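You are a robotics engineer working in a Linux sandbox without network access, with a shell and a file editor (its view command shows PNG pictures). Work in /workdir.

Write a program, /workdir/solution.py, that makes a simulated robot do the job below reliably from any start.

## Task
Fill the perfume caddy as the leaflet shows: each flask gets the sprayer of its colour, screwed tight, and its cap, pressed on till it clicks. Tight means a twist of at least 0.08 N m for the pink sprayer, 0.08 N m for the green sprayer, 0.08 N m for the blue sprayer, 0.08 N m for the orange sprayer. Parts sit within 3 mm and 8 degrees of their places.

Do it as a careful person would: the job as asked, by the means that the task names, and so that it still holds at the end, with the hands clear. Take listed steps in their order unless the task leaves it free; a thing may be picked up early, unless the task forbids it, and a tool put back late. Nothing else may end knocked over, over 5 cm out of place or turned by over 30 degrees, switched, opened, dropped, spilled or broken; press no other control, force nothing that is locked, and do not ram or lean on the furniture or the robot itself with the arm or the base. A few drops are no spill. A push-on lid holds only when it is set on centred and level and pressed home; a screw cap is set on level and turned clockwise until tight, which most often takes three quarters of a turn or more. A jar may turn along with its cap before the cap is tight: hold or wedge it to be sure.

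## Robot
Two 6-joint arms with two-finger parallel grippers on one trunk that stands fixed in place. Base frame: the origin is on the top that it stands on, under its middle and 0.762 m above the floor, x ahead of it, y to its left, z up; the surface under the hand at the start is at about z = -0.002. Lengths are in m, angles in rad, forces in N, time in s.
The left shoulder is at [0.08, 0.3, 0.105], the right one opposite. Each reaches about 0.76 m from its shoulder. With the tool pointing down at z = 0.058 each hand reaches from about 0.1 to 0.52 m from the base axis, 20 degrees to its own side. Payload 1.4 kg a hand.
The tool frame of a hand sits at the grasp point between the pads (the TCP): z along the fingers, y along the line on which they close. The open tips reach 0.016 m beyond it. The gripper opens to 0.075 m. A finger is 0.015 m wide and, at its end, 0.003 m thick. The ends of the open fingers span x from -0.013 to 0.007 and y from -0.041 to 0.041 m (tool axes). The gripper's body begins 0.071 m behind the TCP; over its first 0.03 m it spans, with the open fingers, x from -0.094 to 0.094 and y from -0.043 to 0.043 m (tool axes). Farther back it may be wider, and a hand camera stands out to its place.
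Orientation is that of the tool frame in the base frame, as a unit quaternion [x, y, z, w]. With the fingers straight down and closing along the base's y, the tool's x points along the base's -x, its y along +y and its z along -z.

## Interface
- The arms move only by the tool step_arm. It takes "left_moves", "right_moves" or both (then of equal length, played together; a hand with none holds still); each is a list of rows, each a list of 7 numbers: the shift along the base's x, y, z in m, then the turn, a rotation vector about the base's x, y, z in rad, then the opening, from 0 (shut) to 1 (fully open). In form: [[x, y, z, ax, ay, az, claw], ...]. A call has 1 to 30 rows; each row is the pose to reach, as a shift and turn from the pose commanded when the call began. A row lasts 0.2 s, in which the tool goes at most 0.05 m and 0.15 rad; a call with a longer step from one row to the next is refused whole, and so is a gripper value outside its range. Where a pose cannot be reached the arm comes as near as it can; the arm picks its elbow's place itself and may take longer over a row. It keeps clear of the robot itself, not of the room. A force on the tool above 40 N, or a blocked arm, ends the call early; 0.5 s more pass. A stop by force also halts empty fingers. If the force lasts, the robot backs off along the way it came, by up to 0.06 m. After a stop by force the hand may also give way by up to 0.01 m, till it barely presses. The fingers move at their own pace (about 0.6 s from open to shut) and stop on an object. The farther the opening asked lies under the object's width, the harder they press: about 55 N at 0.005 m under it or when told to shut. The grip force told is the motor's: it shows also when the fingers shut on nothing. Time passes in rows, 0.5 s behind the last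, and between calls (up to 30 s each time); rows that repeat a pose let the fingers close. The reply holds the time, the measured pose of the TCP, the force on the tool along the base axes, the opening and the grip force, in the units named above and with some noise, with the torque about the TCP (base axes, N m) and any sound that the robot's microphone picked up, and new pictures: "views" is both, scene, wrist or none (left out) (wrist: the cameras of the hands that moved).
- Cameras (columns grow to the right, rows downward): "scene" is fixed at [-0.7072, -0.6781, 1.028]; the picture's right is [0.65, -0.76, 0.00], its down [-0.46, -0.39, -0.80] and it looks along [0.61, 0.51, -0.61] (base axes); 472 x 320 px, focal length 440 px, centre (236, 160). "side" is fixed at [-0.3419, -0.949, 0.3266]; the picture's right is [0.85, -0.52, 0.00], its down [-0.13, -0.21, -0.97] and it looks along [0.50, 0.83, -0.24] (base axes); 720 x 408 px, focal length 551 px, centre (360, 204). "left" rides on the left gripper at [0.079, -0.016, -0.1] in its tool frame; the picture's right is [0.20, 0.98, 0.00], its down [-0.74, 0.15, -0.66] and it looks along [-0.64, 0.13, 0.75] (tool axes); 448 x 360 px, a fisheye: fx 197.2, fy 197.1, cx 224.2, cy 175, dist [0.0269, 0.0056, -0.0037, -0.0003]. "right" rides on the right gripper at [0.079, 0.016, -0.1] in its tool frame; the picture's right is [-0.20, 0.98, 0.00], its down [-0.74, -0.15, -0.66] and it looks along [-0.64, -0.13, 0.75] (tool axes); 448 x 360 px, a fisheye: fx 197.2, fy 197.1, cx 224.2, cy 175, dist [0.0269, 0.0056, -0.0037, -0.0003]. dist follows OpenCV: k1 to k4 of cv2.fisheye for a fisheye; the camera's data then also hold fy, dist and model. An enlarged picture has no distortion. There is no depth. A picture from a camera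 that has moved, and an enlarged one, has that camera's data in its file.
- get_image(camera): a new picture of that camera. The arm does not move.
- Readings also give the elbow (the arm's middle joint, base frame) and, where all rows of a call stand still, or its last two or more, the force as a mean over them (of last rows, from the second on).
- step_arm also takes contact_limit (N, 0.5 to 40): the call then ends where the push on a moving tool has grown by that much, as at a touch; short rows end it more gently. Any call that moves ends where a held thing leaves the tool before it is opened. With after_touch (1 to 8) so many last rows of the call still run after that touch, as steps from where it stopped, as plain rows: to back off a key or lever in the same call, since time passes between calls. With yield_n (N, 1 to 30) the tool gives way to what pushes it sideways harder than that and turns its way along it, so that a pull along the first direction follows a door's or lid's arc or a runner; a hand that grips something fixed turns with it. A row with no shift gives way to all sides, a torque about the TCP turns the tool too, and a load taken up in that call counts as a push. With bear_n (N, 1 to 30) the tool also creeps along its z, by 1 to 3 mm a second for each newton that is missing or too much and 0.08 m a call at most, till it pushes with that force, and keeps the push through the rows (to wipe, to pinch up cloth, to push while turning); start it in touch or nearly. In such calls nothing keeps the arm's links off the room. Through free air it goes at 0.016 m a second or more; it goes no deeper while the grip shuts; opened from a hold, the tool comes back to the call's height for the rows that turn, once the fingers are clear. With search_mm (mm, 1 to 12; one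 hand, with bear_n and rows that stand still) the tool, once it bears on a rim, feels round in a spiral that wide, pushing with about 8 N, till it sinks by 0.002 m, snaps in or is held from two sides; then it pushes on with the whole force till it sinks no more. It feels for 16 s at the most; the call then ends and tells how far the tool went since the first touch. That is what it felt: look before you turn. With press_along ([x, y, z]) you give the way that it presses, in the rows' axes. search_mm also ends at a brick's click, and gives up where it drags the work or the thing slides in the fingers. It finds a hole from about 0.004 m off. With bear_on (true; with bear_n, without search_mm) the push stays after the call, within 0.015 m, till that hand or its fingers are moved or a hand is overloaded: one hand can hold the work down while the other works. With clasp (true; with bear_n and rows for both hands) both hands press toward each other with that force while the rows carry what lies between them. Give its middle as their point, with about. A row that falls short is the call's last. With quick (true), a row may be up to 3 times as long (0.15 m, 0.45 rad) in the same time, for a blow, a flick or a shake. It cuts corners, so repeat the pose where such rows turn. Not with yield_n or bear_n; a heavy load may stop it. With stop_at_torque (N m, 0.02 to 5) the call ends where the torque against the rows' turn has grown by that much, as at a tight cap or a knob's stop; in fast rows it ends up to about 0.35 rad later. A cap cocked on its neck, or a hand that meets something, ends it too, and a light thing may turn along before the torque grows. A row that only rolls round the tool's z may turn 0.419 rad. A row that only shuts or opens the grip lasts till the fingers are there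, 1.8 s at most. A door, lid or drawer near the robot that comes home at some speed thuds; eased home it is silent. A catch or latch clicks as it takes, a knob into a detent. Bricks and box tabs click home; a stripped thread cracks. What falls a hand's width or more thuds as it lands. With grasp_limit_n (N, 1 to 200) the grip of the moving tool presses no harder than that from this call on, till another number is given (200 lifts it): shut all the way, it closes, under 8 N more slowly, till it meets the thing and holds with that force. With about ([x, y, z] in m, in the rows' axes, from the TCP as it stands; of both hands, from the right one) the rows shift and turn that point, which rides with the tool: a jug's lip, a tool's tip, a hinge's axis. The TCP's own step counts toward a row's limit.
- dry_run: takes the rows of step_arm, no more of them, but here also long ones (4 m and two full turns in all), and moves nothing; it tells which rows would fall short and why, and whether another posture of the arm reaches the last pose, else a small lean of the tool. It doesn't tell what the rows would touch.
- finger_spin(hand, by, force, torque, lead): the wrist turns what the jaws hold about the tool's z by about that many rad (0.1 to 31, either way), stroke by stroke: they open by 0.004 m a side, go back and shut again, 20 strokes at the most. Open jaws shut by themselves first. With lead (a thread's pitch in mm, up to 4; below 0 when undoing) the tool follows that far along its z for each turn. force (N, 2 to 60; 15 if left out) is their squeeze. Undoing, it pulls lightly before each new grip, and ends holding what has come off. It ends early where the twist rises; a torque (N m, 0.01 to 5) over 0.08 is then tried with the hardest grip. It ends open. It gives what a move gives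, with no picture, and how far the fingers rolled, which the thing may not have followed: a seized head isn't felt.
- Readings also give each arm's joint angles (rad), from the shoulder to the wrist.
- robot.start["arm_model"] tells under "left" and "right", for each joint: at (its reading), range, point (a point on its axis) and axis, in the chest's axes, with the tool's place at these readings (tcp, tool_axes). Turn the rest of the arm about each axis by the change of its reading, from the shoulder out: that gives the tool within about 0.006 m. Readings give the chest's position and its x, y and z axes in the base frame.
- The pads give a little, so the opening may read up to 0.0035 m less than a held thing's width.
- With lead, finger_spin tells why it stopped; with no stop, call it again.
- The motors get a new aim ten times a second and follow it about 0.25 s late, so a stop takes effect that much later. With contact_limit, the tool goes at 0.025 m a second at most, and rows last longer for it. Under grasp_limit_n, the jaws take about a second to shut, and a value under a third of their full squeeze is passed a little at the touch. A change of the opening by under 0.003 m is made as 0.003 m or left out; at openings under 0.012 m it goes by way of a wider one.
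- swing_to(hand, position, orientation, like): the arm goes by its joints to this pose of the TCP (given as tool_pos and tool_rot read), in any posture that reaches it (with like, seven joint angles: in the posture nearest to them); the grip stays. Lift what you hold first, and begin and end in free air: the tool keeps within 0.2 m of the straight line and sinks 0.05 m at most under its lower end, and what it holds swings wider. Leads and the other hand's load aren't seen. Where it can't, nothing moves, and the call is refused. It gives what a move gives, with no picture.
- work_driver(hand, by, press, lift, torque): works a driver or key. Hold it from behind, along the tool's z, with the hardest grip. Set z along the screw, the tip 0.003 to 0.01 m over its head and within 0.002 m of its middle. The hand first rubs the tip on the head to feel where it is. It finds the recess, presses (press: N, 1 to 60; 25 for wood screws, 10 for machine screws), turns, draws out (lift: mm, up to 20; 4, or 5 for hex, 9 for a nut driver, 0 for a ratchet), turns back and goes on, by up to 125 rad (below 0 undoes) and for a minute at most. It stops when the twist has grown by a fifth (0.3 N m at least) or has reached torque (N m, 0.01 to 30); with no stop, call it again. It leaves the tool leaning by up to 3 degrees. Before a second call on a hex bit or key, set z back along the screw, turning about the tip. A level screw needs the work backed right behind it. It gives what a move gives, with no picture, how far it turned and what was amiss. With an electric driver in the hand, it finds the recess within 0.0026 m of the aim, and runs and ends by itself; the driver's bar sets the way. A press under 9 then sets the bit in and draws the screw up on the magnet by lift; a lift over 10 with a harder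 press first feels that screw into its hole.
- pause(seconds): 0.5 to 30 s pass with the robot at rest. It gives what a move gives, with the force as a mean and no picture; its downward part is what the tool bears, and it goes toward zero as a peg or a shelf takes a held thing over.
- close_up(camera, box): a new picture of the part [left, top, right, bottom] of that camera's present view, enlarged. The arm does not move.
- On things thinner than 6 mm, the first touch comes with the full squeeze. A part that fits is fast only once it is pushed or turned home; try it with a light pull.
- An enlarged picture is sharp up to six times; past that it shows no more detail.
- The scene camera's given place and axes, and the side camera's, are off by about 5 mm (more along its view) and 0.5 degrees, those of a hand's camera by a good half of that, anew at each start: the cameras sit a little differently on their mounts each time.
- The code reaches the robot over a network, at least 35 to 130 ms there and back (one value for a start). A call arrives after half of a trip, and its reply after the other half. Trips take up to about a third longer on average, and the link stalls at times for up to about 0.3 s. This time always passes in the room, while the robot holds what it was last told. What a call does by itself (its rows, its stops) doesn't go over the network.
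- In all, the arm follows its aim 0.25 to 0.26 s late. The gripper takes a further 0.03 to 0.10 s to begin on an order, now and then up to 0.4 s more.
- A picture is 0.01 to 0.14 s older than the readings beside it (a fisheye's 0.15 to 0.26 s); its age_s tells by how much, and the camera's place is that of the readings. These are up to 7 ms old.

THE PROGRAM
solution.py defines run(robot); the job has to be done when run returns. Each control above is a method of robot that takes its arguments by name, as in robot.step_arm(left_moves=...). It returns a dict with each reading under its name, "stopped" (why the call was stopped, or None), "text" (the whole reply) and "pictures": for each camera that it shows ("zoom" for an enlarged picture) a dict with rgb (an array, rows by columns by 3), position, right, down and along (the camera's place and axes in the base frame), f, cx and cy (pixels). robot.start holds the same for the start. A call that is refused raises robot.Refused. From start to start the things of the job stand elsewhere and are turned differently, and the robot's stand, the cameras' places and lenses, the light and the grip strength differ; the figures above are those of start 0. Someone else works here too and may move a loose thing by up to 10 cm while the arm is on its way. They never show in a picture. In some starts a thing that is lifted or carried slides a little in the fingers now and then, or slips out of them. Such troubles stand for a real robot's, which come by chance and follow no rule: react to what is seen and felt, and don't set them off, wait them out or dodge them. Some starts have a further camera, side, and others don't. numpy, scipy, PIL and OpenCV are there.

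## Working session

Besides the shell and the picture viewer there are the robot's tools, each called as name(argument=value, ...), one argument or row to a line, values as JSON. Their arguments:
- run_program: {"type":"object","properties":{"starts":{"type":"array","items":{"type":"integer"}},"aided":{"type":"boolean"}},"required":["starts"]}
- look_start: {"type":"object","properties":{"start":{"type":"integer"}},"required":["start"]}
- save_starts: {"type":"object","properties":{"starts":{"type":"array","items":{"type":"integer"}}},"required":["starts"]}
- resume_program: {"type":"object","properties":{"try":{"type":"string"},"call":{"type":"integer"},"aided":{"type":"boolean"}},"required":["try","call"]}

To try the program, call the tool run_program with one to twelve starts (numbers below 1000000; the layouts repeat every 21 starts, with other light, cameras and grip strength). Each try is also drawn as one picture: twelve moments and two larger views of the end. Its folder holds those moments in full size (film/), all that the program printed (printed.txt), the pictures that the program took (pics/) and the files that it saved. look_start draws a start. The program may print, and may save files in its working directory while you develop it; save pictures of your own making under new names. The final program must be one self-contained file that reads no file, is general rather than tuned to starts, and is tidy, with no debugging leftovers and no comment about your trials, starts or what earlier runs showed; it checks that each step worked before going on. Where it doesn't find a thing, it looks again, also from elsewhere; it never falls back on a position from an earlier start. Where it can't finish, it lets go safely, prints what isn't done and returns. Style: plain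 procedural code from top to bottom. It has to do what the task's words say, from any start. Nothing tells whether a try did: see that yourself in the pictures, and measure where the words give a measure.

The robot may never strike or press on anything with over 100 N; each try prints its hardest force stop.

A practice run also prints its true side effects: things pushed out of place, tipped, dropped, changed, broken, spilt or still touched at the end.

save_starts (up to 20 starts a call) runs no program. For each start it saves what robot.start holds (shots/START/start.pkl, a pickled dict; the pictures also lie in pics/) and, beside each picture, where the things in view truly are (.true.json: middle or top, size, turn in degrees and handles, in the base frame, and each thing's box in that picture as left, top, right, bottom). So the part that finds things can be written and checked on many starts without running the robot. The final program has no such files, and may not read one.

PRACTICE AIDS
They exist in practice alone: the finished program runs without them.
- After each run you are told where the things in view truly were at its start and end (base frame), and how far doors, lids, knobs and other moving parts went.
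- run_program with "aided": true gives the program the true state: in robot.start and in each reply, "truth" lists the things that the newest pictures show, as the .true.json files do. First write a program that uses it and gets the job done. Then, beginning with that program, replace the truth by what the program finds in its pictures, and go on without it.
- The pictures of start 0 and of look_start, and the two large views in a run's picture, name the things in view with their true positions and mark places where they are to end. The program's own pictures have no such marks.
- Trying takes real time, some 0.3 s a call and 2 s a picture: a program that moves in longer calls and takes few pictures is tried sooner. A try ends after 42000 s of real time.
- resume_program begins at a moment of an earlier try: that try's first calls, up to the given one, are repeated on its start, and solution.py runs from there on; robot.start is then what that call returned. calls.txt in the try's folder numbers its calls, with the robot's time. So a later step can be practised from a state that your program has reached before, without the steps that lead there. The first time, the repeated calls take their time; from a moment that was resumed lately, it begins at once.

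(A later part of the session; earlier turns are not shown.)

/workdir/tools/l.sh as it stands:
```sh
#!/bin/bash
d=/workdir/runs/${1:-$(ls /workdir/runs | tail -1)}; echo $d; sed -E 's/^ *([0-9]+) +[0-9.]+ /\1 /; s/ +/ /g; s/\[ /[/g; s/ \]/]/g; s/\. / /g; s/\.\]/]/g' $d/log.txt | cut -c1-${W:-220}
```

run_program(
  starts=[32,33,34,35,37,506],
  aided=true,
)

```text
start 32: the program ran to its end; ended at 2074 s after 1399 calls; force stops 0; side effects: none; picture: runs/033_start32/film.png
truly, at the start (base frame, m): pink scent flask middle [0.252, 0.288, 0.03], turned -58.0 degrees; green scent flask middle [0.257, 0.149, 0.03], turned 111.0 degrees; blue scent flask middle [0.228, -0.489, 0.03], turned 131.0 degrees; orange scent flask middle [0.17, -0.444, 0.03], turned 132.0 degrees; little funnel middle [0.393, -0.352, 0.014], turned 162.0 degrees; dropper middle [0.211, -0.375, 0.023], turned -137.0 degrees; pink sprayer middle [0.265, 0.233, 0.007], turned 72.0 degrees; pink flask cap middle [0.455, 0.152, 0.01], turned -122.0 degrees; green sprayer middle [0.465, 0.242, 0.001], turned 97.0 degrees; green flask cap middle [0.389, 0.18, 0.01], turned -100.0 degrees; blue sprayer middle [0.368, -0.22, 0.007], turned 31.0 degrees; blue flask cap middle [0.35, -0.422, 0.01], turned -97.0 degrees; orange sprayer middle [0.433, -0.249, 0.001], turned -2.0 degrees; orange flask cap middle [0.271, -0.412, 0.01], turned -84.0 degrees; perfume caddy middle [0.269, -0.204, 0.014], turned -97.0 degrees; nail polish cap middle [0.542, 0.25, 0.035], turned -91.0 degrees
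truly, at the end (base frame, m): pink scent flask middle [0.283, -0.087, 0.036], turned -100.0 degrees; green scent flask middle [0.276, -0.147, 0.036], turned 80.0 degrees; blue scent flask middle [0.269, -0.206, 0.036], turned -99.0 degrees; orange scent flask middle [0.262, -0.266, 0.036], turned -100.0 degrees; little funnel middle [0.234, -0.321, 0.042], turned 154.0 degrees; dropper middle [0.28, -0.326, 0.03], turned -52.0 degrees; pink sprayer middle [0.283, -0.087, 0.052], turned -112.0 degrees; pink flask cap middle [0.283, -0.087, 0.09], turned -140.0 degrees; green sprayer middle [0.276, -0.147, 0.052], turned -106.0 degrees; green flask cap middle [0.276, -0.147, 0.09], turned -114.0 degrees; blue sprayer middle [0.269, -0.206, 0.052], turned -104.0 degrees; blue flask cap middle [0.269, -0.206, 0.09], turned -59.0 degrees; orange sprayer middle [0.262, -0.266, 0.052], turned 7.0 degrees; orange flask cap middle [0.262, -0.266, 0.09], turned -42.0 degrees; face wash tube cap middle [0.174, -0.557, 0.022], turned 81.0 degrees; face wash tube middle [0.255, -0.569, 0.007], turned 81.0 degrees
truly, parts that move: upper vanity chest drawer slides from 0 (shut) to 150 (open) mm: 0 at the start, 0 to 0 on the way, 0 at the end
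setbacks 1 unfinished [] MB 431 cpu 260

start 33: the program ran to its end; ended at 2007 s after 1304 calls; force stops 0; side effects: none; picture: runs/033_start33/film.png
truly, at the start (base frame, m): pink scent flask middle [0.253, 0.171, 0.032], turned -95.0 degrees; green scent flask middle [0.348, 0.102, 0.032], turned -68.0 degrees; blue scent flask middle [0.223, -0.375, 0.032], turned 14.0 degrees; orange scent flask middle [0.284, -0.438, 0.032], turned -113.0 degrees; little funnel middle [0.379, -0.241, 0.016], turned 19.0 degrees; dropper middle [0.404, -0.342, 0.025], turned -34.0 degrees; pink sprayer middle [0.433, 0.09, 0.016], turned 92.0 degrees; pink flask cap middle [0.264, 0.319, 0.012], turned -141.0 degrees; green sprayer middle [0.49, 0.326, 0.003], turned -164.0 degrees; green flask cap middle [0.317, 0.269, 0.012], turned -40.0 degrees; blue sprayer middle [0.334, -0.338, 0.009], turned -170.0 degrees; blue flask cap middle [0.423, -0.396, 0.004], turned -89.0 degrees; orange sprayer middle [0.205, -0.112, 0.009], turned 177.0 degrees; orange flask cap middle [0.189, -0.444, 0.012], turned 72.0 degrees; nail polish cap middle [0.533, 0.29, 0.037], turned -89.0 degrees; nail polish cap middle [0.516, 0.211, 0.037], turned -98.0 degrees
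truly, at the end (base frame, m): pink scent flask middle [0.284, -0.055, 0.038], turned 172.0 degrees; green scent flask middle [0.279, -0.115, 0.038], turned 173.0 degrees; blue scent flask middle [0.273, -0.174, 0.038], turned 82.0 degrees; orange scent flask middle [0.268, -0.234, 0.038], turned -8.0 degrees; little funnel middle [0.243, -0.289, 0.044], turned 25.0 degrees; dropper middle [0.288, -0.294, 0.032], turned 12.0 degrees; pink sprayer middle [0.284, -0.055, 0.055], turned 178.0 degrees; pink flask cap middle [0.284, -0.055, 0.092], turned -133.0 degrees; green sprayer middle [0.279, -0.115, 0.055], turned -6.0 degrees; green flask cap middle [0.279, -0.115, 0.092], turned -98.0 degrees; blue sprayer middle [0.273, -0.174, 0.055], turned -110.0 degrees; blue flask cap middle [0.273, -0.174, 0.092], turned -39.0 degrees; orange sprayer middle [0.268, -0.234, 0.055], turned -100.0 degrees; orange flask cap middle [0.268, -0.234, 0.092], turned 111.0 degrees; face wash tube cap middle [0.19, -0.527, 0.024], turned 83.0 degrees; face wash tube middle [0.27, -0.537, 0.009], turned 83.0 degrees
truly, parts that move: upper vanity chest drawer slides from 0 (shut) to 150 (open) mm: 0 at the start, 0 to 0 on the way, 0 at the end
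setbacks 0 unfinished [] MB 386 cpu 236

start 34: the program ran to its end; ended at 1938 s after 1273 calls; force stops 0; side effects: none; picture: runs/033_start34/film.png
truly, at the start (base frame, m): pink scent flask middle [0.221, 0.204, 0.034], turned 23.0 degrees; green scent flask middle [0.287, 0.176, 0.034], turned 67.0 degrees; blue scent flask middle [0.187, -0.387, 0.034], turned -79.0 degrees; orange scent flask middle [0.329, -0.375, 0.034], turned -106.0 degrees; little funnel middle [0.348, -0.234, 0.018], turned -73.0 degrees; dropper middle [0.412, -0.268, 0.021], turned 34.0 degrees; pink sprayer middle [0.361, 0.239, 0.011], turned -78.0 degrees; pink flask cap middle [0.378, 0.322, 0.014], turned 94.0 degrees; green sprayer middle [0.224, 0.152, 0.011], turned -132.0 degrees; green flask cap middle [0.251, 0.287, 0.014], turned -16.0 degrees; blue sprayer middle [0.409, -0.193, 0.01], turned -175.0 degrees; blue flask cap middle [0.385, -0.391, 0.014], turned -35.0 degrees; orange sprayer middle [0.402, -0.059, 0.011], turned -170.0 degrees; orange flask cap middle [0.28, -0.456, 0.014], turned -159.0 degrees; nail polish cap middle [0.492, 0.317, 0.039], turned -85.0 degrees; nail polish cap middle [0.481, 0.237, 0.039], turned -94.0 degrees
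truly, at the end (base frame, m): pink scent flask middle [0.267, -0.043, 0.04], turned -94.0 degrees; green scent flask middle [0.265, -0.103, 0.04], turned -4.0 degrees; blue scent flask middle [0.263, -0.163, 0.04], turned -3.0 degrees; orange scent flask middle [0.262, -0.223, 0.04], turned -4.0 degrees; little funnel middle [0.24, -0.281, 0.046], turned -61.0 degrees; dropper middle [0.286, -0.282, 0.034], turned 10.0 degrees; pink sprayer middle [0.267, -0.043, 0.056], turned 153.0 degrees; pink flask cap middle [0.267, -0.043, 0.094], turned -53.0 degrees; green sprayer middle [0.265, -0.103, 0.056], turned -101.0 degrees; green flask cap middle [0.265, -0.103, 0.094], turned -112.0 degrees; blue sprayer middle [0.263, -0.163, 0.056], turned -107.0 degrees; blue flask cap middle [0.263, -0.163, 0.094], turned -28.0 degrees; orange sprayer middle [0.262, -0.223, 0.056], turned -114.0 degrees; orange flask cap middle [0.262, -0.223, 0.094], turned -11.0 degrees; face wash tube cap middle [0.203, -0.521, 0.026], turned 87.0 degrees; face wash tube middle [0.284, -0.526, 0.01], turned 87.0 degrees
truly, parts that move: upper vanity chest drawer slides from 0 (shut) to 150 (open) mm: 0 at the start, 0 to 0 on the way, 0 at the end; lower vanity chest drawer slides from 0 (shut) to 150 (open) mm: 0 at the start, 0 to 0 on the way, 0 at the end
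setbacks 0 unfinished [] MB 485 cpu 249

start 35: the program ran to its end; ended at 2032 s after 1345 calls; force stops 0; side effects: none; picture: runs/033_start35/film.png
truly, at the start (base frame, m): pink scent flask middle [0.27, 0.298, 0.033], turned -119.0 degrees; green scent flask middle [0.283, 0.145, 0.033], turned -80.0 degrees; blue scent flask middle [0.364, -0.417, 0.033], turned -168.0 degrees; orange scent flask middle [0.25, -0.358, 0.033], turned 117.0 degrees; little funnel middle [0.404, -0.175, 0.017], turned 53.0 degrees; dropper middle [0.367, -0.233, 0.025], turned -14.0 degrees; pink sprayer middle [0.217, 0.151, 0.009], turned -10.0 degrees; pink flask cap middle [0.456, 0.26, 0.004], turned 85.0 degrees; green sprayer middle [0.27, 0.253, 0.009], turned 59.0 degrees; green flask cap middle [0.32, 0.325, 0.012], turned -98.0 degrees; blue sprayer middle [0.356, -0.042, 0.009], turned 2.0 degrees; blue flask cap middle [0.455, -0.416, 0.004], turned -99.0 degrees; orange sprayer middle [0.401, -0.079, 0.009], turned 109.0 degrees; orange flask cap middle [0.446, -0.275, 0.009], turned 98.0 degrees; nail polish cap middle [0.497, 0.255, 0.038], turned -93.0 degrees; nail polish cap middle [0.507, 0.335, 0.038], turned -84.0 degrees
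truly, at the end (base frame, m): pink scent flask middle [0.29, -0.031, 0.039], turned 177.0 degrees; green scent flask middle [0.289, -0.09, 0.039], turned 177.0 degrees; blue scent flask middle [0.289, -0.15, 0.039], turned -92.0 degrees; orange scent flask middle [0.289, -0.21, 0.039], turned 177.0 degrees; little funnel middle [0.269, -0.268, 0.045], turned -139.0 degrees; dropper middle [0.314, -0.268, 0.032], turned 95.0 degrees; pink sprayer middle [0.29, -0.031, 0.055], turned -91.0 degrees; pink flask cap middle [0.29, -0.031, 0.093], turned 86.0 degrees; green sprayer middle [0.289, -0.09, 0.055], turned -108.0 degrees; green flask cap middle [0.289, -0.09, 0.093], turned -84.0 degrees; blue sprayer middle [0.289, -0.15, 0.055], turned -119.0 degrees; blue flask cap middle [0.289, -0.15, 0.093], turned -37.0 degrees; orange sprayer middle [0.289, -0.21, 0.055], turned -139.0 degrees; orange flask cap middle [0.289, -0.21, 0.093], turned 134.0 degrees; face wash tube cap middle [0.236, -0.509, 0.024], turned 88.0 degrees; face wash tube middle [0.318, -0.512, 0.009], turned 88.0 degrees
truly, parts that move: upper vanity chest drawer slides from 0 (shut) to 150 (open) mm: 0 at the start, 0 to 0 on the way, 0 at the end
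setbacks 0 unfinished [] MB 486 cpu 255

start 37: the program ran to its end; ended at 1990 s after 1291 calls; force stops 0; side effects: none; picture: runs/033_start37/film.png
truly, at the start (base frame, m): pink scent flask middle [0.291, 0.232, 0.035], turned 75.0 degrees; green scent flask middle [0.228, 0.299, 0.035], turned 30.0 degrees; blue scent flask middle [0.224, -0.426, 0.035], turned -159.0 degrees; orange scent flask middle [0.293, -0.386, 0.035], turned 177.0 degrees; little funnel middle [0.454, -0.237, 0.017], turned -80.0 degrees; dropper middle [0.357, -0.355, 0.027], turned -12.0 degrees; pink sprayer middle [0.233, 0.207, 0.011], turned -130.0 degrees; pink flask cap middle [0.239, 0.164, 0.014], turned -178.0 degrees; green sprayer middle [0.44, 0.305, 0.011], turned -64.0 degrees; green flask cap middle [0.423, 0.175, 0.014], turned -169.0 degrees; blue sprayer middle [0.375, -0.115, 0.011], turned -173.0 degrees; blue flask cap middle [0.412, -0.393, 0.014], turned 62.0 degrees; orange sprayer middle [0.433, -0.128, 0.011], turned -11.0 degrees; orange flask cap middle [0.339, -0.443, 0.014], turned 19.0 degrees; nail polish cap middle [0.506, 0.244, 0.04], turned -93.0 degrees; nail polish cap middle [0.515, 0.324, 0.04], turned -84.0 degrees
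truly, at the end (base frame, m): pink scent flask middle [0.3, -0.043, 0.041], turned -2.0 degrees; green scent flask middle [0.3, -0.103, 0.041], turned -92.0 degrees; blue scent flask middle [0.3, -0.163, 0.041], turned -2.0 degrees; orange scent flask middle [0.301, -0.223, 0.041], turned -93.0 degrees; little funnel middle [0.28, -0.281, 0.047], turned 5.0 degrees; dropper middle [0.326, -0.28, 0.034], turned -41.0 degrees; pink sprayer middle [0.3, -0.043, 0.057], turned -112.0 degrees; pink flask cap middle [0.3, -0.043, 0.095], turned 130.0 degrees; green sprayer middle [0.3, -0.103, 0.057], turned -85.0 degrees; green flask cap middle [0.3, -0.103, 0.095], turned 119.0 degrees; blue sprayer middle [0.3, -0.163, 0.057], turned -123.0 degrees; blue flask cap middle [0.3, -0.163, 0.095], turned 136.0 degrees; orange sprayer middle [0.301, -0.223, 0.057], turned -36.0 degrees; orange flask cap middle [0.301, -0.223, 0.095], turned 138.0 degrees; face wash tube cap middle [0.249, -0.522, 0.027], turned 88.0 degrees; face wash tube middle [0.331, -0.525, 0.011], turned 88.0 degrees
truly, parts that move: upper vanity chest drawer slides from 0 (shut) to 150 (open) mm: 0 at the start, 0 to 0 on the way, 0 at the end
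setbacks 0 unfinished [] MB 512 cpu 220

start 506: the program ran to its end; ended at 2411 s after 1661 calls; force stops 0; side effects: none; picture: runs/033_start506/film.png
truly, at the start (base frame, m): pink scent flask middle [0.32, 0.181, 0.031], turned 176.0 degrees; green scent flask middle [0.262, 0.279, 0.031], turned 62.0 degrees; blue scent flask middle [0.361, -0.452, 0.031], turned 10.0 degrees; orange scent flask middle [0.421, -0.445, 0.031], turned 126.0 degrees; little funnel middle [0.406, -0.212, 0.015], turned 33.0 degrees; dropper middle [0.357, -0.31, 0.024], turned 64.0 degrees; pink sprayer middle [0.379, 0.233, 0.008], turned -171.0 degrees; pink flask cap middle [0.254, 0.184, 0.011], turned -107.0 degrees; green sprayer middle [0.335, 0.13, 0.008], turned 65.0 degrees; green flask cap middle [0.269, 0.128, 0.011], turned -143.0 degrees; blue sprayer middle [0.397, -0.12, 0.039], turned -91.0 degrees; blue flask cap middle [0.232, -0.362, 0.011], turned -33.0 degrees; orange sprayer middle [0.398, -0.045, 0.039], turned -91.0 degrees; orange flask cap middle [0.259, -0.418, 0.011], turned -6.0 degrees; nail polish cap middle [0.504, 0.244, 0.036], turned -94.0 degrees; nail polish cap middle [0.515, 0.324, 0.036], turned -85.0 degrees
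truly, at the end (base frame, m): pink scent flask middle [0.293, -0.039, 0.037], turned 86.0 degrees; green scent flask middle [0.293, -0.099, 0.037], turned -93.0 degrees; blue scent flask middle [0.292, -0.159, 0.037], turned 87.0 degrees; orange scent flask middle [0.291, -0.219, 0.037], turned -93.0 degrees; little funnel middle [0.269, -0.276, 0.043], turned 179.0 degrees; dropper middle [0.316, -0.276, 0.031], turned -105.0 degrees; pink sprayer middle [0.293, -0.039, 0.053], turned -109.0 degrees; pink flask cap middle [0.293, -0.039, 0.091], turned -98.0 degrees; green sprayer middle [0.293, -0.099, 0.053], turned -111.0 degrees; green flask cap middle [0.293, -0.099, 0.091], turned -148.0 degrees; blue sprayer middle [0.292, -0.159, 0.053], turned 2.0 degrees; blue flask cap middle [0.292, -0.159, 0.091], turned -3.0 degrees; orange sprayer middle [0.291, -0.219, 0.053], turned 8.0 degrees; orange flask cap middle [0.291, -0.219, 0.091], turned 25.0 degrees; face wash tube cap middle [0.235, -0.518, 0.023], turned 87.0 degrees; checked cloth middle [0.315, 0.475, -0.005], its own corners [[0.212, 0.363, -0.005], [0.418, 0.364, -0.005], [0.414, 0.577, -0.003], [0.206, 0.574, -0.006]], 98% lying open
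truly, parts that move: upper vanity chest drawer slides from 0 (shut) to 150 (open) mm: 0 at the start, 0 to 0 on the way, 0 at the end
setbacks 7 unfinished [] MB 426 cpu 260
```

```bash
cd /workdir && ls && ls runs 2>/dev/null | tail -20; wc -l src/*.py; cat tools/ev.sh; cat tools/b.sh
```

```text
bak
data
dev
old
pics
runs
shots
solution.py
src
start0
tools
029_start19
030_start19
031_start1
031_start10
031_start3
031_start5
031_start7
031_start8
032_start0
032_start18
032_start19
032_start3
032_start6
032_start8
033_start32
033_start33
033_start34
033_start35
033_start37
033_start506
   111 src/01_base.py
   211 src/02_arm.py
    83 src/03_camera.py
   196 src/04_shapes.py
    88 src/05_edges.py
   157 src/06_calibration.py
   219 src/07_finding.py
   173 src/08_room.py
   220 src/09_grips.py
   275 src/10_looking.py
   329 src/11_handling.py
    94 src/12_job.py
  2156 total
#!/bin/bash
cd /workdir/runs; for d in $1_start*; do echo "== $d"; W=${W:-190} ../tools/l.sh $d | grep -E 'SETBACK|MOVED|CRASH|ABORT|FAILED|lower False|!!|inspect .* False|NOTE' | grep -v "torque grew\|None heard: snap$" | head -${N:-12}; done
#!/bin/bash
cd /workdir; cat src/*.py dev/harness.py "$@" > solution.py; python3 -m pyflakes solution.py 2>/dev/null | head; python3 -c "compile(open('solution.py').read(),'s','exec')"
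```

```bash
cd /workdir && cp -r src bak/src_033 && N=20 tools/ev.sh 033; for d in runs/033_start*; do tools/l.sh $d | grep -E "survey" | head -3; done
```

```text
== 033_start32
365 SETBACK in take : the fingers didn't close on the pink sprayer as planned
382 NOTE check_rig [0 0 0][0 0 0] [-0 0 0][-0 -0 -0] TRUE@382 [0 0 -10.5] tilt 0 yaw -97.0
393 inspect pink sprayer False 0.09 [-337.6 -17.5 -19.1] tilt 92.5 head 174 mid [-321.7 -19.3 -18.4] TRUE@393 [-286.4 -22.2 -17.5] tilt 90 yaw -11.0
== 033_start33
712 MOVED blue sprayer since 711 [5.1 -0.6 33.5] tilt 3 -> TRUE@712 [2.2 -1.8 32.5] tilt 2 yaw 63.0
828 MOVED orange flask since 827 [62.3 -0.8 14.5] tilt 0 -> TRUE@828 [62.3 -0.8 11.5] tilt 0 yaw -8.0
828 MOVED orange sprayer since 827 [62.3 -0.8 35.5] tilt 0 -> TRUE@828 [62.3 -0.8 32.5] tilt 0 yaw -159.0
== 033_start34
== 033_start35
== 033_start37
== 033_start506
149 MOVED green sprayer since 148 [-287.1 42.1 -17.5] tilt 90 -> TRUE@149 [-249.1 27.2 -17.5] tilt 90 yaw 34.0
150 MOVED green sprayer since 149 [-249.1 27.2 -17.5] tilt 90 -> TRUE@150 [-216 13.3 -17.5] tilt 90 yaw 24.0
196 inspect green sprayer False 0.06 [-287.6 54.9 -13.1] tilt 122.4 head 113 mid [-282.3 42.5 -4.6] TRUE@196 [-216 13.3 -17.5] tilt 90 yaw 24.0
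286 NOTE dropping blue flask
290 SETBACK in bring : dropped on purpose TRUE@290 [296.8 61.9 5.5] tilt 0 yaw 10.0
308 NOTE check_rig [0 0 0][0 0 0] [-0 0 0][-0 -0 -0] TRUE@308 [0 0 -10.5] tilt 0 yaw -91.0
546 NOTE dropping green sprayer
550 SETBACK in bring : dropped on purpose TRUE@550 [-233 4.3 -17.5] tilt 90 yaw 24.0
568 NOTE check_rig [0 0 0][0 0 0] [-0 0 0][-0 -0 -0] TRUE@568 [0 0 -10.5] tilt 0 yaw -91.0
578 inspect green sprayer False 0.13 [-217.4 15.9 60.5] tilt 66.9 head 118 mid [-210.4 2.9 54.2] TRUE@578 [-233 4.3 -17.5] tilt 90 yaw 24.0
984 NOTE dropping pink cap
988 SETBACK in bring : dropped on purpose TRUE@988 [-343.9 -41.1 -14.5] tilt 0 yaw -107.0
1009 NOTE check_rig [0 0 0][0 0 0] [-0 0 0][-0 -0 -0] TRUE@1009 [0 0 -10.5] tilt 0 yaw -91.0
1095 NOTE dropping green cap
1099 SETBACK in bring : dropped on purpose TRUE@1099 [-295.9 -25.9 -14.5] tilt 0 yaw -143.0
1119 NOTE check_rig [0 0 0][0 0 0] [-0 0 0][-0 -0 -0] TRUE@1119 [0 0 -10.5] tilt 0 yaw -91.0
1259 NOTE dropping orange cap
1263 SETBACK in bring : dropped on purpose TRUE@1263 [260.1 -32.2 -14.5] tilt 0 yaw -6.0
1283 NOTE check_rig [0 0 0][0 0 0] [-0 0 0][-0 -0 -0] TRUE@1283 [0 0 -10.5] tilt 0 yaw -91.0
1369 NOTE dropping funnelsed: can't read /workdir/runs/runs/033_start32/log.txt: No such file or directory
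sed: can't read /workdir/runs/runs/033_start33/log.txt: No such file or directory
sed: can't read /workdir/runs/runs/033_start34/log.txt: No such file or directory
sed: can't read /workdir/runs/runs/033_start35/log.txt: No such file or directory
sed: can't read /workdir/runs/runs/033_start37/log.txt: No such file or directory
sed: can't read /workdir/runs/runs/033_start506/log.txt: No such file or directory
```

```bash
cd /workdir && cat src/01_base.py src/02_arm.py src/03_camera.py
```

```text
"""Fills the perfume caddy as its leaflet shows.

The arms first survey the table and calibrate themselves on their own pictures. Then the
flasks, the sprayers, the caps, the funnel and the dropper are set in, in the leaflet's
order. Poses are 4x4 matrices in the base frame; lengths are in m and angles in rad.
"""
from types import SimpleNamespace as Record

import cv2
import numpy as np
from scipy import ndimage
from scipy.linalg import block_diag
from scipy.spatial import ConvexHull, cKDTree
from scipy.spatial.transform import Rotation

MM = 0.001
DEG = np.pi / 180
X, Y, Z = np.eye(3)
RANDOM = np.random.default_rng(0)


# ---------------------------------------------------------------- geometry

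def rot(vector):
    """Rotation matrices of rotation vectors."""
    vector = np.asarray(vector, float)
    return Rotation.from_rotvec(vector.reshape(-1, 3)).as_matrix().reshape(vector.shape + (3,))


def turn(axis, angle):
    return rot(np.multiply.outer(angle, axis))


def rotvec(matrix):
    return Rotation.from_matrix(matrix).as_rotvec()


def frame(position=(0, 0, 0), rotation=np.eye(3)):
    position = np.asarray(position, float)
    pose = np.zeros(np.broadcast_shapes(position.shape[:-1], rotation.shape[:-2]) + (4, 4))
    pose[..., :3, :3], pose[..., :3, 3], pose[..., 3, 3] = rotation, position, 1
    return pose


def invert(pose):
    back = np.swapaxes(pose[..., :3, :3], -1, -2)
    return frame(-(back @ pose[..., :3, 3:])[..., 0], back)


def to_world(pose, points):
    """Points given in a pose's axes; several poses give a set of points each."""
    return np.asarray(points, float) @ np.swapaxes(pose[..., :3, :3], -1, -2) + (pose[..., None, :3, 3] if pose.ndim > 2 else pose[:3, 3])


def to_local(pose, points):
    return (np.asarray(points, float) - pose[:3, 3]) @ pose[:3, :3]


def shifted(pose, shift):
    return frame(pose[..., :3, 3] + shift, pose[..., :3, :3])


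def nudged(pose, step):
    """The pose shifted by step[:3] and turned about its own origin by step[3:]."""
    return frame(pose[..., :3, 3] + step[..., :3], rot(step[..., 3:]) @ pose[..., :3, :3])


def difference(pose, reference):
    """The step that nudges the reference to the pose."""
    spin = rotvec(pose[..., :3, :3] @ np.swapaxes(reference[..., :3, :3], -1, -2))
    return np.concatenate([pose[..., :3, 3] - reference[..., :3, 3], spin], -1)


def norm(vectors):
    return np.sqrt(dot(vectors, vectors))


def unit(vectors):
    return vectors / (norm(vectors)[..., None] + 1e-12)


def dot(a, b):
    return np.einsum("...i,...i->...", a, b)


def heading(vector):
    return np.arctan2(vector[..., 1], vector[..., 0])


def wrap(angle, period=2 * np.pi):
    return (angle + period / 2) % period - period / 2


def ramp(value, low, high):
    return np.clip((value - low) / (high - low), 0, 1)


def grid(*axes):
    return np.stack(np.meshgrid(*axes, indexing="ij"), -1)


def search(worth, *ranges, count=1500):
    """The best values within the ranges, and their worth, by random trials that narrow down."""
    low, high = np.transpose(ranges)
    trials = RANDOM.uniform(low, high, (count, len(low)))
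    for spread in np.geomspace(0.12, 0.02, 5 + count // 1000):
        best = trials[np.argsort(-worth(*trials.T))[:12]]
        changes = spread * (high - low) * RANDOM.normal(size=(12, *best.shape)) * RANDOM.uniform(size=(12, *best.shape))
        trials = np.clip(np.vstack([best, *(best + 2 * changes)]), low, high)
    values = worth(*trials.T)
    return trials[values.argmax()], values.max()


# ---------------------------------------------------------------- arms

DOWN = np.diag([-1.0, 1.0, -1.0])
SHOULDER_OUT, UPPER_ARM, FOREARM, FOREARM_RISE, WRIST_LINK = 0.02, 0.264, 0.245, 0.06, 0.074
WRIST_TO_TCP = np.array([0.044, 0.0, 0.1663])
FULL_OPENING = 0.075
JOINT_LOW = np.array([-2.5, -1.536, 0.035, -1.536, -1.536, -2.059])
JOINT_HIGH = np.array([2.5, 2.059, 3.054, 1.536, 1.536, 2.059])
JOINT_LAG = np.array([0.22, 0.5, 0.3, 0.22, 0.2, 0.25]) * DEG
JOINT_PLAY = np.array([0.15, 0.03, 0.02, 0.04, 0.06, 0.06]) * DEG
JOINT_STIFFNESS = np.array([80, 80, 80, 10, 10, 10])
JOINT_SLACK = np.array([0.09, 0.06, 0.06, 0.08, 0.09, 0.09]) * DEG

# A calibration holds joint offsets, the camera's and the base's misplacement, and joint flexes.
OFFSETS, MOUNT, BASE, FLEXES = slice(0, 6), slice(6, 12), slice(12, 18), slice(18, 22)
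CALIBRATION_UNITS = np.repeat([DEG, DEG, MM, DEG, MM, DEG, 0.001], [3, 3, 3, 3, 3, 3, 4])
CALIBRATION_MEAN = CALIBRATION_UNITS * [0, 0.3, -0.4, 0.7, 0, 0, 0, 0, 0, 0, 0, 0,
                                        2, 0, -3, 0, -0.9, 0, 7, 9, 63, 73]
CALIBRATION_SPREAD = CALIBRATION_UNITS * [0.7, 0.6, 0.7, 3, 2, 3.5, 2.2, 2.2, 2.6, 0.25, 0.25, 0.25,
                                          12, 4, 3, 0.3, 0.4, 0.01, 3, 6, 20, 20]


def tool_pose(position, look=0.0, lean=0.0):
    """Fingers down and the camera facing the heading `look`; a positive lean raises it."""
    return frame(position, turn(Z, look) @ turn(Y, lean) @ DOWN)


def arm_points(q):
    """Shoulder, elbow, forearm end, wrist centre and wrist link axes, seen from the arm's base."""
    plane = turn(Z, q[..., 0])
    shoulder = plane @ (SHOULDER_OUT * X)
    elbow = shoulder + plane @ turn(Y, q[..., 1]) @ (UPPER_ARM * Z)
    end = elbow + plane @ turn(Y, q[..., 1] + q[..., 2]) @ np.array([-FOREARM_RISE, 0, FOREARM])
    link = plane @ turn(Y, q[..., 1:4].sum(-1) - np.pi)
    return shoulder, elbow, end, end - link @ (WRIST_LINK * Z), link


def forward(base, q):
    *_, wrist, link = arm_points(q)
    rotation = link @ turn(X, -q[..., 4]) @ turn(Z, -q[..., 5]) @ DOWN
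    return base @ frame(wrist + rotation @ WRIST_TO_TCP, rotation)


def inverse(base, pose):
    """Joint angles for tool poses; a pose out of reach gives an elbow beyond its range."""
    pose = invert(base) @ pose
    wrist = pose[..., :3, 3] - pose[..., :3, :3] @ WRIST_TO_TCP
    yaw = heading(wrist)
    m = turn(Z, -yaw) @ pose[..., :3, :3] @ DOWN
    pitch = np.arctan2(m[..., 0, 2], m[..., 2, 2])
    swing = np.arcsin(np.clip(m[..., 1, 2], -1, 1))
    roll = -np.arctan2(m[..., 1, 0], m[..., 1, 1])
    out = norm(wrist[..., :2]) - SHOULDER_OUT + WRIST_LINK * np.sin(pitch)
    up = wrist[..., 2] + WRIST_LINK * np.cos(pitch)
    length = np.hypot(FOREARM, FOREARM_RISE)
    cosine = (out ** 2 + up ** 2 - UPPER_ARM ** 2 - length ** 2) / (2 * UPPER_ARM * length)
    bend = np.arccos(np.clip(cosine, -1, 1))
    lift = np.arctan2(out, up) - np.arctan2(length * np.sin(bend), UPPER_ARM + length * cosine)
    elbow = np.where(cosine > 0.995, -1.0, bend + np.arctan2(FOREARM_RISE, FOREARM))
    return np.stack([yaw, lift, elbow, pitch + np.pi - lift - elbow, swing, roll], -1)


def joint_error(q, calibration):
    """True minus read joint angles: fixed offsets, and flex under the arm's weight."""
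    shoulder, elbow, end, wrist, link = arm_points(q)
    hand = (forward(np.eye(4), q) @ np.array([-0.03, 0, -0.09, 1]))[..., :3]
    arms = [hand + 0.6 * end + 1.2 * elbow - 2.8 * shoulder, hand + 0.8 * end - 1.8 * elbow, hand - end, hand - wrist]
    axes = [link[..., 1]] * 3 + [-link[..., 0]]
    moments = np.stack([dot(axis, np.cross(Z, lever)) for axis, lever in zip(axes, arms)], -1)
    error = np.zeros(q.shape) + calibration[OFFSETS]
    error[..., 1:5] += calibration[FLEXES] * moments
    error[..., 3:5] += 0.06 * DEG * np.tanh(moments[..., 2:] / 0.005)
    return error


def set_calibration(arm, calibration):
    arm.calibration = calibration
    arm.base = nudged(arm.given_base, calibration[BASE])
    arm.mount = nudged(arm.given_mount, calibration[MOUNT])


def as_read(arm, q):
    return q - arm.slack - joint_error(q - arm.calibration[OFFSETS], arm.calibration)


def joint_room(arm, q):
    """How far true joint angles are from the nearest end of their ranges."""
    q = q - arm.calibration[OFFSETS]
    return np.minimum(q - JOINT_LOW, JOINT_HIGH - q).min(-1)


def joints(arm):
    return arm.driven + arm.slack + joint_error(arm.driven, arm.calibration)


def tool(arm):
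    return forward(arm.base, joints(arm))


def aim(arm):
    """The pose at which the tool is meant to be."""
    q = inverse(arm.given_base, arm.command) - arm.lag
    return forward(arm.base, q + arm.slack + joint_error(q, arm.calibration))


def read_pose(reply, name):
    return frame(reply[name + "_tool_pos"], Rotation.from_quat(reply[name + "_tool_rot"]).as_matrix())


def make_arm(robot, name):
    start = robot.start
    points, lens = start["arm_model"][name]["point"], start["pictures"][name]
    base = frame(np.round(np.add(start["chest position"], [*points[0][:2], points[1][2]]), 3))
    side, pose = np.sign(base[1, 3]), read_pose(start, name)
    camera_axes = rot(rotvec(np.transpose([lens["right"], lens["down"], lens["along"]])))
    arm = Record(robot=robot, name=name, side=side, lens=lens, given_base=base,
                 given_mount=frame([0.079, -side * 0.016, -0.1], pose[:3, :3].T @ camera_axes),
                 belief=CALIBRATION_MEAN, doubt=np.diag(CALIBRATION_SPREAD ** 2), command=pose,
                 driven=inverse(base, pose), lag=np.zeros(6), slack=np.zeros(6), opening=FULL_OPENING, held=None,
                 way_out=None, clicked=False)
    set_calibration(arm, CALIBRATION_MEAN)
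    take_readings(arm, start)
    return arm


def take_readings(arm, reply):
    arm.reading = read_pose(reply, arm.name)
    arm.q = inverse(arm.given_base, arm.reading)
    arm.driven = np.clip(arm.driven, arm.q - JOINT_PLAY, arm.q + JOINT_PLAY)
    arm.width = reply[arm.name + "_width"]
    arm.force = np.array(reply[arm.name + "_force"])
    arm.torque = np.array(reply[arm.name + "_wrist_torque"])
    arm.posture, arm.time = list(reply[arm.name + "_joint angles"]), reply["time"]
    arm.clicked |= "snap" in reply["text"] or "click" in reply["text"]
    carry_along(arm)


def carry_along(arm):
    if arm.held:
        arm.held.pose = tool(arm) @ arm.grip


def send(arm, poses, opening=None, **options):
    """Commands poses (as the arm reads them), one a row. Returns why it stopped, or None."""
    arm.opening = arm.opening if opening is None else float(np.clip(opening, 0, FULL_OPENING))
    for first in range(0, len(poses), 20):
        batch = np.array(poses[first:first + 20])
        rows = np.c_[difference(batch, arm.command), np.full(len(batch), arm.opening / FULL_OPENING)]
        reply = arm.robot.step_arm(**{arm.name + "_moves": rows.tolist()}, **options)
        if reply["stopped"]:
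            for each in (arm, arm.other):
                take_readings(each, reply)
                each.command, each.lag = each.reading, np.zeros(6)
            return reply["stopped"]
        for q in inverse(arm.given_base, batch):
            arm.driven = np.clip(arm.driven, q - JOINT_PLAY - 2 * JOINT_LAG, q + JOINT_PLAY + 2 * JOINT_LAG)
        take_readings(arm, reply)
        arm.command = batch[-1]
        if "out of reach" in reply["text"]:
            hold_here(arm)
            return "out of reach"
        if "leant on something" in reply["text"]:
            return "the arm leant on something"
    return None


def hold_here(arm):
    """Makes the pose that is read the commanded one, so that later rows start from a known place."""
    try:
        arm.robot.swing_to(hand=arm.name, position=arm.reading[:3, 3].tolist(), like=arm.posture,
                           orientation=Rotation.from_matrix(arm.reading[:3, :3]).as_quat().tolist())
        arm.command, arm.lag = arm.reading, np.zeros(6)
    except arm.robot.Refused:
        if np.abs(inverse(arm.given_base, arm.command) - arm.q).max() > DEG:
            arm.command = arm.reading


def follow(arm, path, pace=1.0, **options):
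    """Moves through true joint angles, leading each joint by what its friction holds back."""
    knots = np.vstack([inverse(arm.given_base, arm.command) - arm.lag, as_read(arm, np.atleast_2d(path))])
    fine = np.vstack([np.linspace(a, b, 12) for a, b in zip(knots, knots[1:])])
    poses = forward(arm.given_base, fine)
    steps = difference(poses[1:], poses[:-1])
    cost = np.max([norm(steps[:, :3]) / 0.036, norm(steps[:, 3:]) / 0.11,
                   np.abs(np.diff(fine, axis=0)).max(1) / 0.16], 0) / pace
    clock = np.r_[0, np.cumsum(cost + 1e-9)]
    ticks = clock[-1] - np.r_[np.arange(0.9, clock[-1], 1.0)[::-1], min(0.3, clock[-1] / 2), 0]
    rows, last = [], knots[0]
    for tick in ticks:
        q = np.array([np.interp(tick, clock, joint) for joint in fine.T])
        most = np.maximum(JOINT_LAG + JOINT_PLAY, np.abs(arm.lag) - 0.2 * np.abs(q - last))
        arm.lag = np.clip(arm.lag + 1.5 * (q - last), -most, most)
        rows.append(np.clip(q + arm.lag, JOINT_LOW + 0.004, JOINT_HIGH - 0.004))
        last = q
    return send(arm, forward(arm.given_base, np.array(rows)), **options)


def pressing(arm, q, force, point):
    """The joint angles to aim for at q, so that a point of the hand bears on something with a force (N)."""
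    spot = to_local(forward(arm.base, q), point)
    moves = ((forward(arm.base, q + 1e-6 * np.eye(6)) @ frame(spot))[:, :3, 3] - point) / 1e-6
    return q + moves @ force / JOINT_STIFFNESS


def line(start, end, step=0.01):
    """Poses on the straight way from start to end, without the start."""
    change = difference(end, start)
    count = int(max(norm(change[:3]), 0.1 * norm(change[3:])) / step) + 1
    return nudged(start, np.outer(np.arange(1, count + 1) / count, change))


# ---------------------------------------------------------------- pictures

def lens_gain(lens, angle):
    return np.polyval([*lens["dist"][::-1], 1], angle ** 2)


def to_pixels(lens, points):
    """Array coordinates (column, row) of points in the camera's axes."""
    if lens.get("model") == "fisheye":
        radius = norm(points[..., :2]) + 1e-12
        angle = np.minimum(np.arctan2(radius, points[..., 2]), 1.5)
        scale = angle * lens_gain(lens, angle) / radius
    else:
        scale = 1 / np.maximum(points[..., 2], 1e-3)
    focal = np.array([lens["f"], lens.get("fy", lens["f"])])
    return points[..., :2] * scale[..., None] * focal + [lens["cx"] - 0.5, lens["cy"] - 0.5]


def to_rays(lens, pixels):
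    flat = (pixels - np.array([lens["cx"] - 0.5, lens["cy"] - 0.5])) / [lens["f"], lens.get("fy", lens["f"])]
    if lens.get("model") == "fisheye":
        radius = angle = norm(flat) + 1e-12
        for _ in range(5):
            angle = radius / lens_gain(lens, angle)
        flat = flat * (np.tan(np.minimum(angle, 1.5)) / radius)[..., None]
    return unit(np.concatenate([flat, np.ones_like(flat[..., :1])], -1))


def project(view, points):
    return to_pixels(view.lens, to_local(view.pose, points))


def look_up(image, pixels):
    flat = pixels.reshape(-1, 2).astype(np.float32)
    sheet = np.pad(flat, ((0, 512 - len(flat) % 512), (0, 0))).reshape(-1, 512, 2)
    values = cv2.remap(image, sheet, None, cv2.INTER_LINEAR, borderMode=cv2.BORDER_REPLICATE)
    return values.reshape((-1,) + image.shape[2:])[:len(flat)].reshape(pixels.shape[:-1] + image.shape[2:])


def in_picture(view, points):
    local = to_local(view.pose, points)
    return (look_up(view.clear, to_pixels(view.lens, local)) > 0) & (local[..., 2] > 0.01)


def cover(view, clouds, margin=0.012):
    """The pixels that convex clouds of points cover, with a margin given as an angle."""
    image = np.ones(view.rgb.shape[:2], np.uint8)
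    for points in clouds:
        points = points[to_local(view.pose, points)[:, 2] > 0.01]
        if len(points):
            cv2.fillConvexPoly(image, cv2.convexHull(np.clip(project(view, points), -3e4, 3e4).astype(np.int32)), 0)
    return cv2.distanceTransform(image, cv2.DIST_L2, 3) <= margin * view.lens["f"]


def make_view(arm, picture):
    """A picture with its camera's pose and a mask of the pixels that show the room."""
    view = Record(arm=arm, lens=picture, rgb=np.ascontiguousarray(picture["rgb"]), pose=tool(arm) @ arm.mount)
    clear = ~cover(view, edge_clouds(hand_bodies(tool(arm), arm.width)))
    if picture.get("model") == "fisheye":
        rows, columns = np.indices(clear.shape)
        clear &= np.hypot(rows - picture["cy"], columns - picture["cx"]) < 1.12 * picture["f"]
    view.clear = np.pad(clear[3:-3, 3:-3], 3).astype(np.uint8)
    return view


def wide_view(arm):
    return make_view(arm, arm.robot.get_image(camera=arm.name)["pictures"][arm.name])


def zoom_view(arm, box):
    reply = arm.robot.close_up(camera=arm.name, box=[int(edge) for edge in box])
    return make_view(arm, reply["pictures"]["zoom"])


def view_of(arm, points, border=5):
    """An enlarged picture that holds the points, or None if they are out of sight."""
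    height, width = arm.lens["rgb"].shape[:2]
    pixels = to_pixels(arm.lens, to_local(tool(arm) @ arm.mount, points))
    middle, half = (pixels.max(0) + pixels.min(0)) / 2, np.maximum(np.ptp(pixels, axis=0) / 2 + border, 24)
    low, high = np.maximum(middle - half, 0), np.minimum(middle + half, [width, height])
    return zoom_view(arm, [*low, *high]) if (high - low).min() > 16 else None
```

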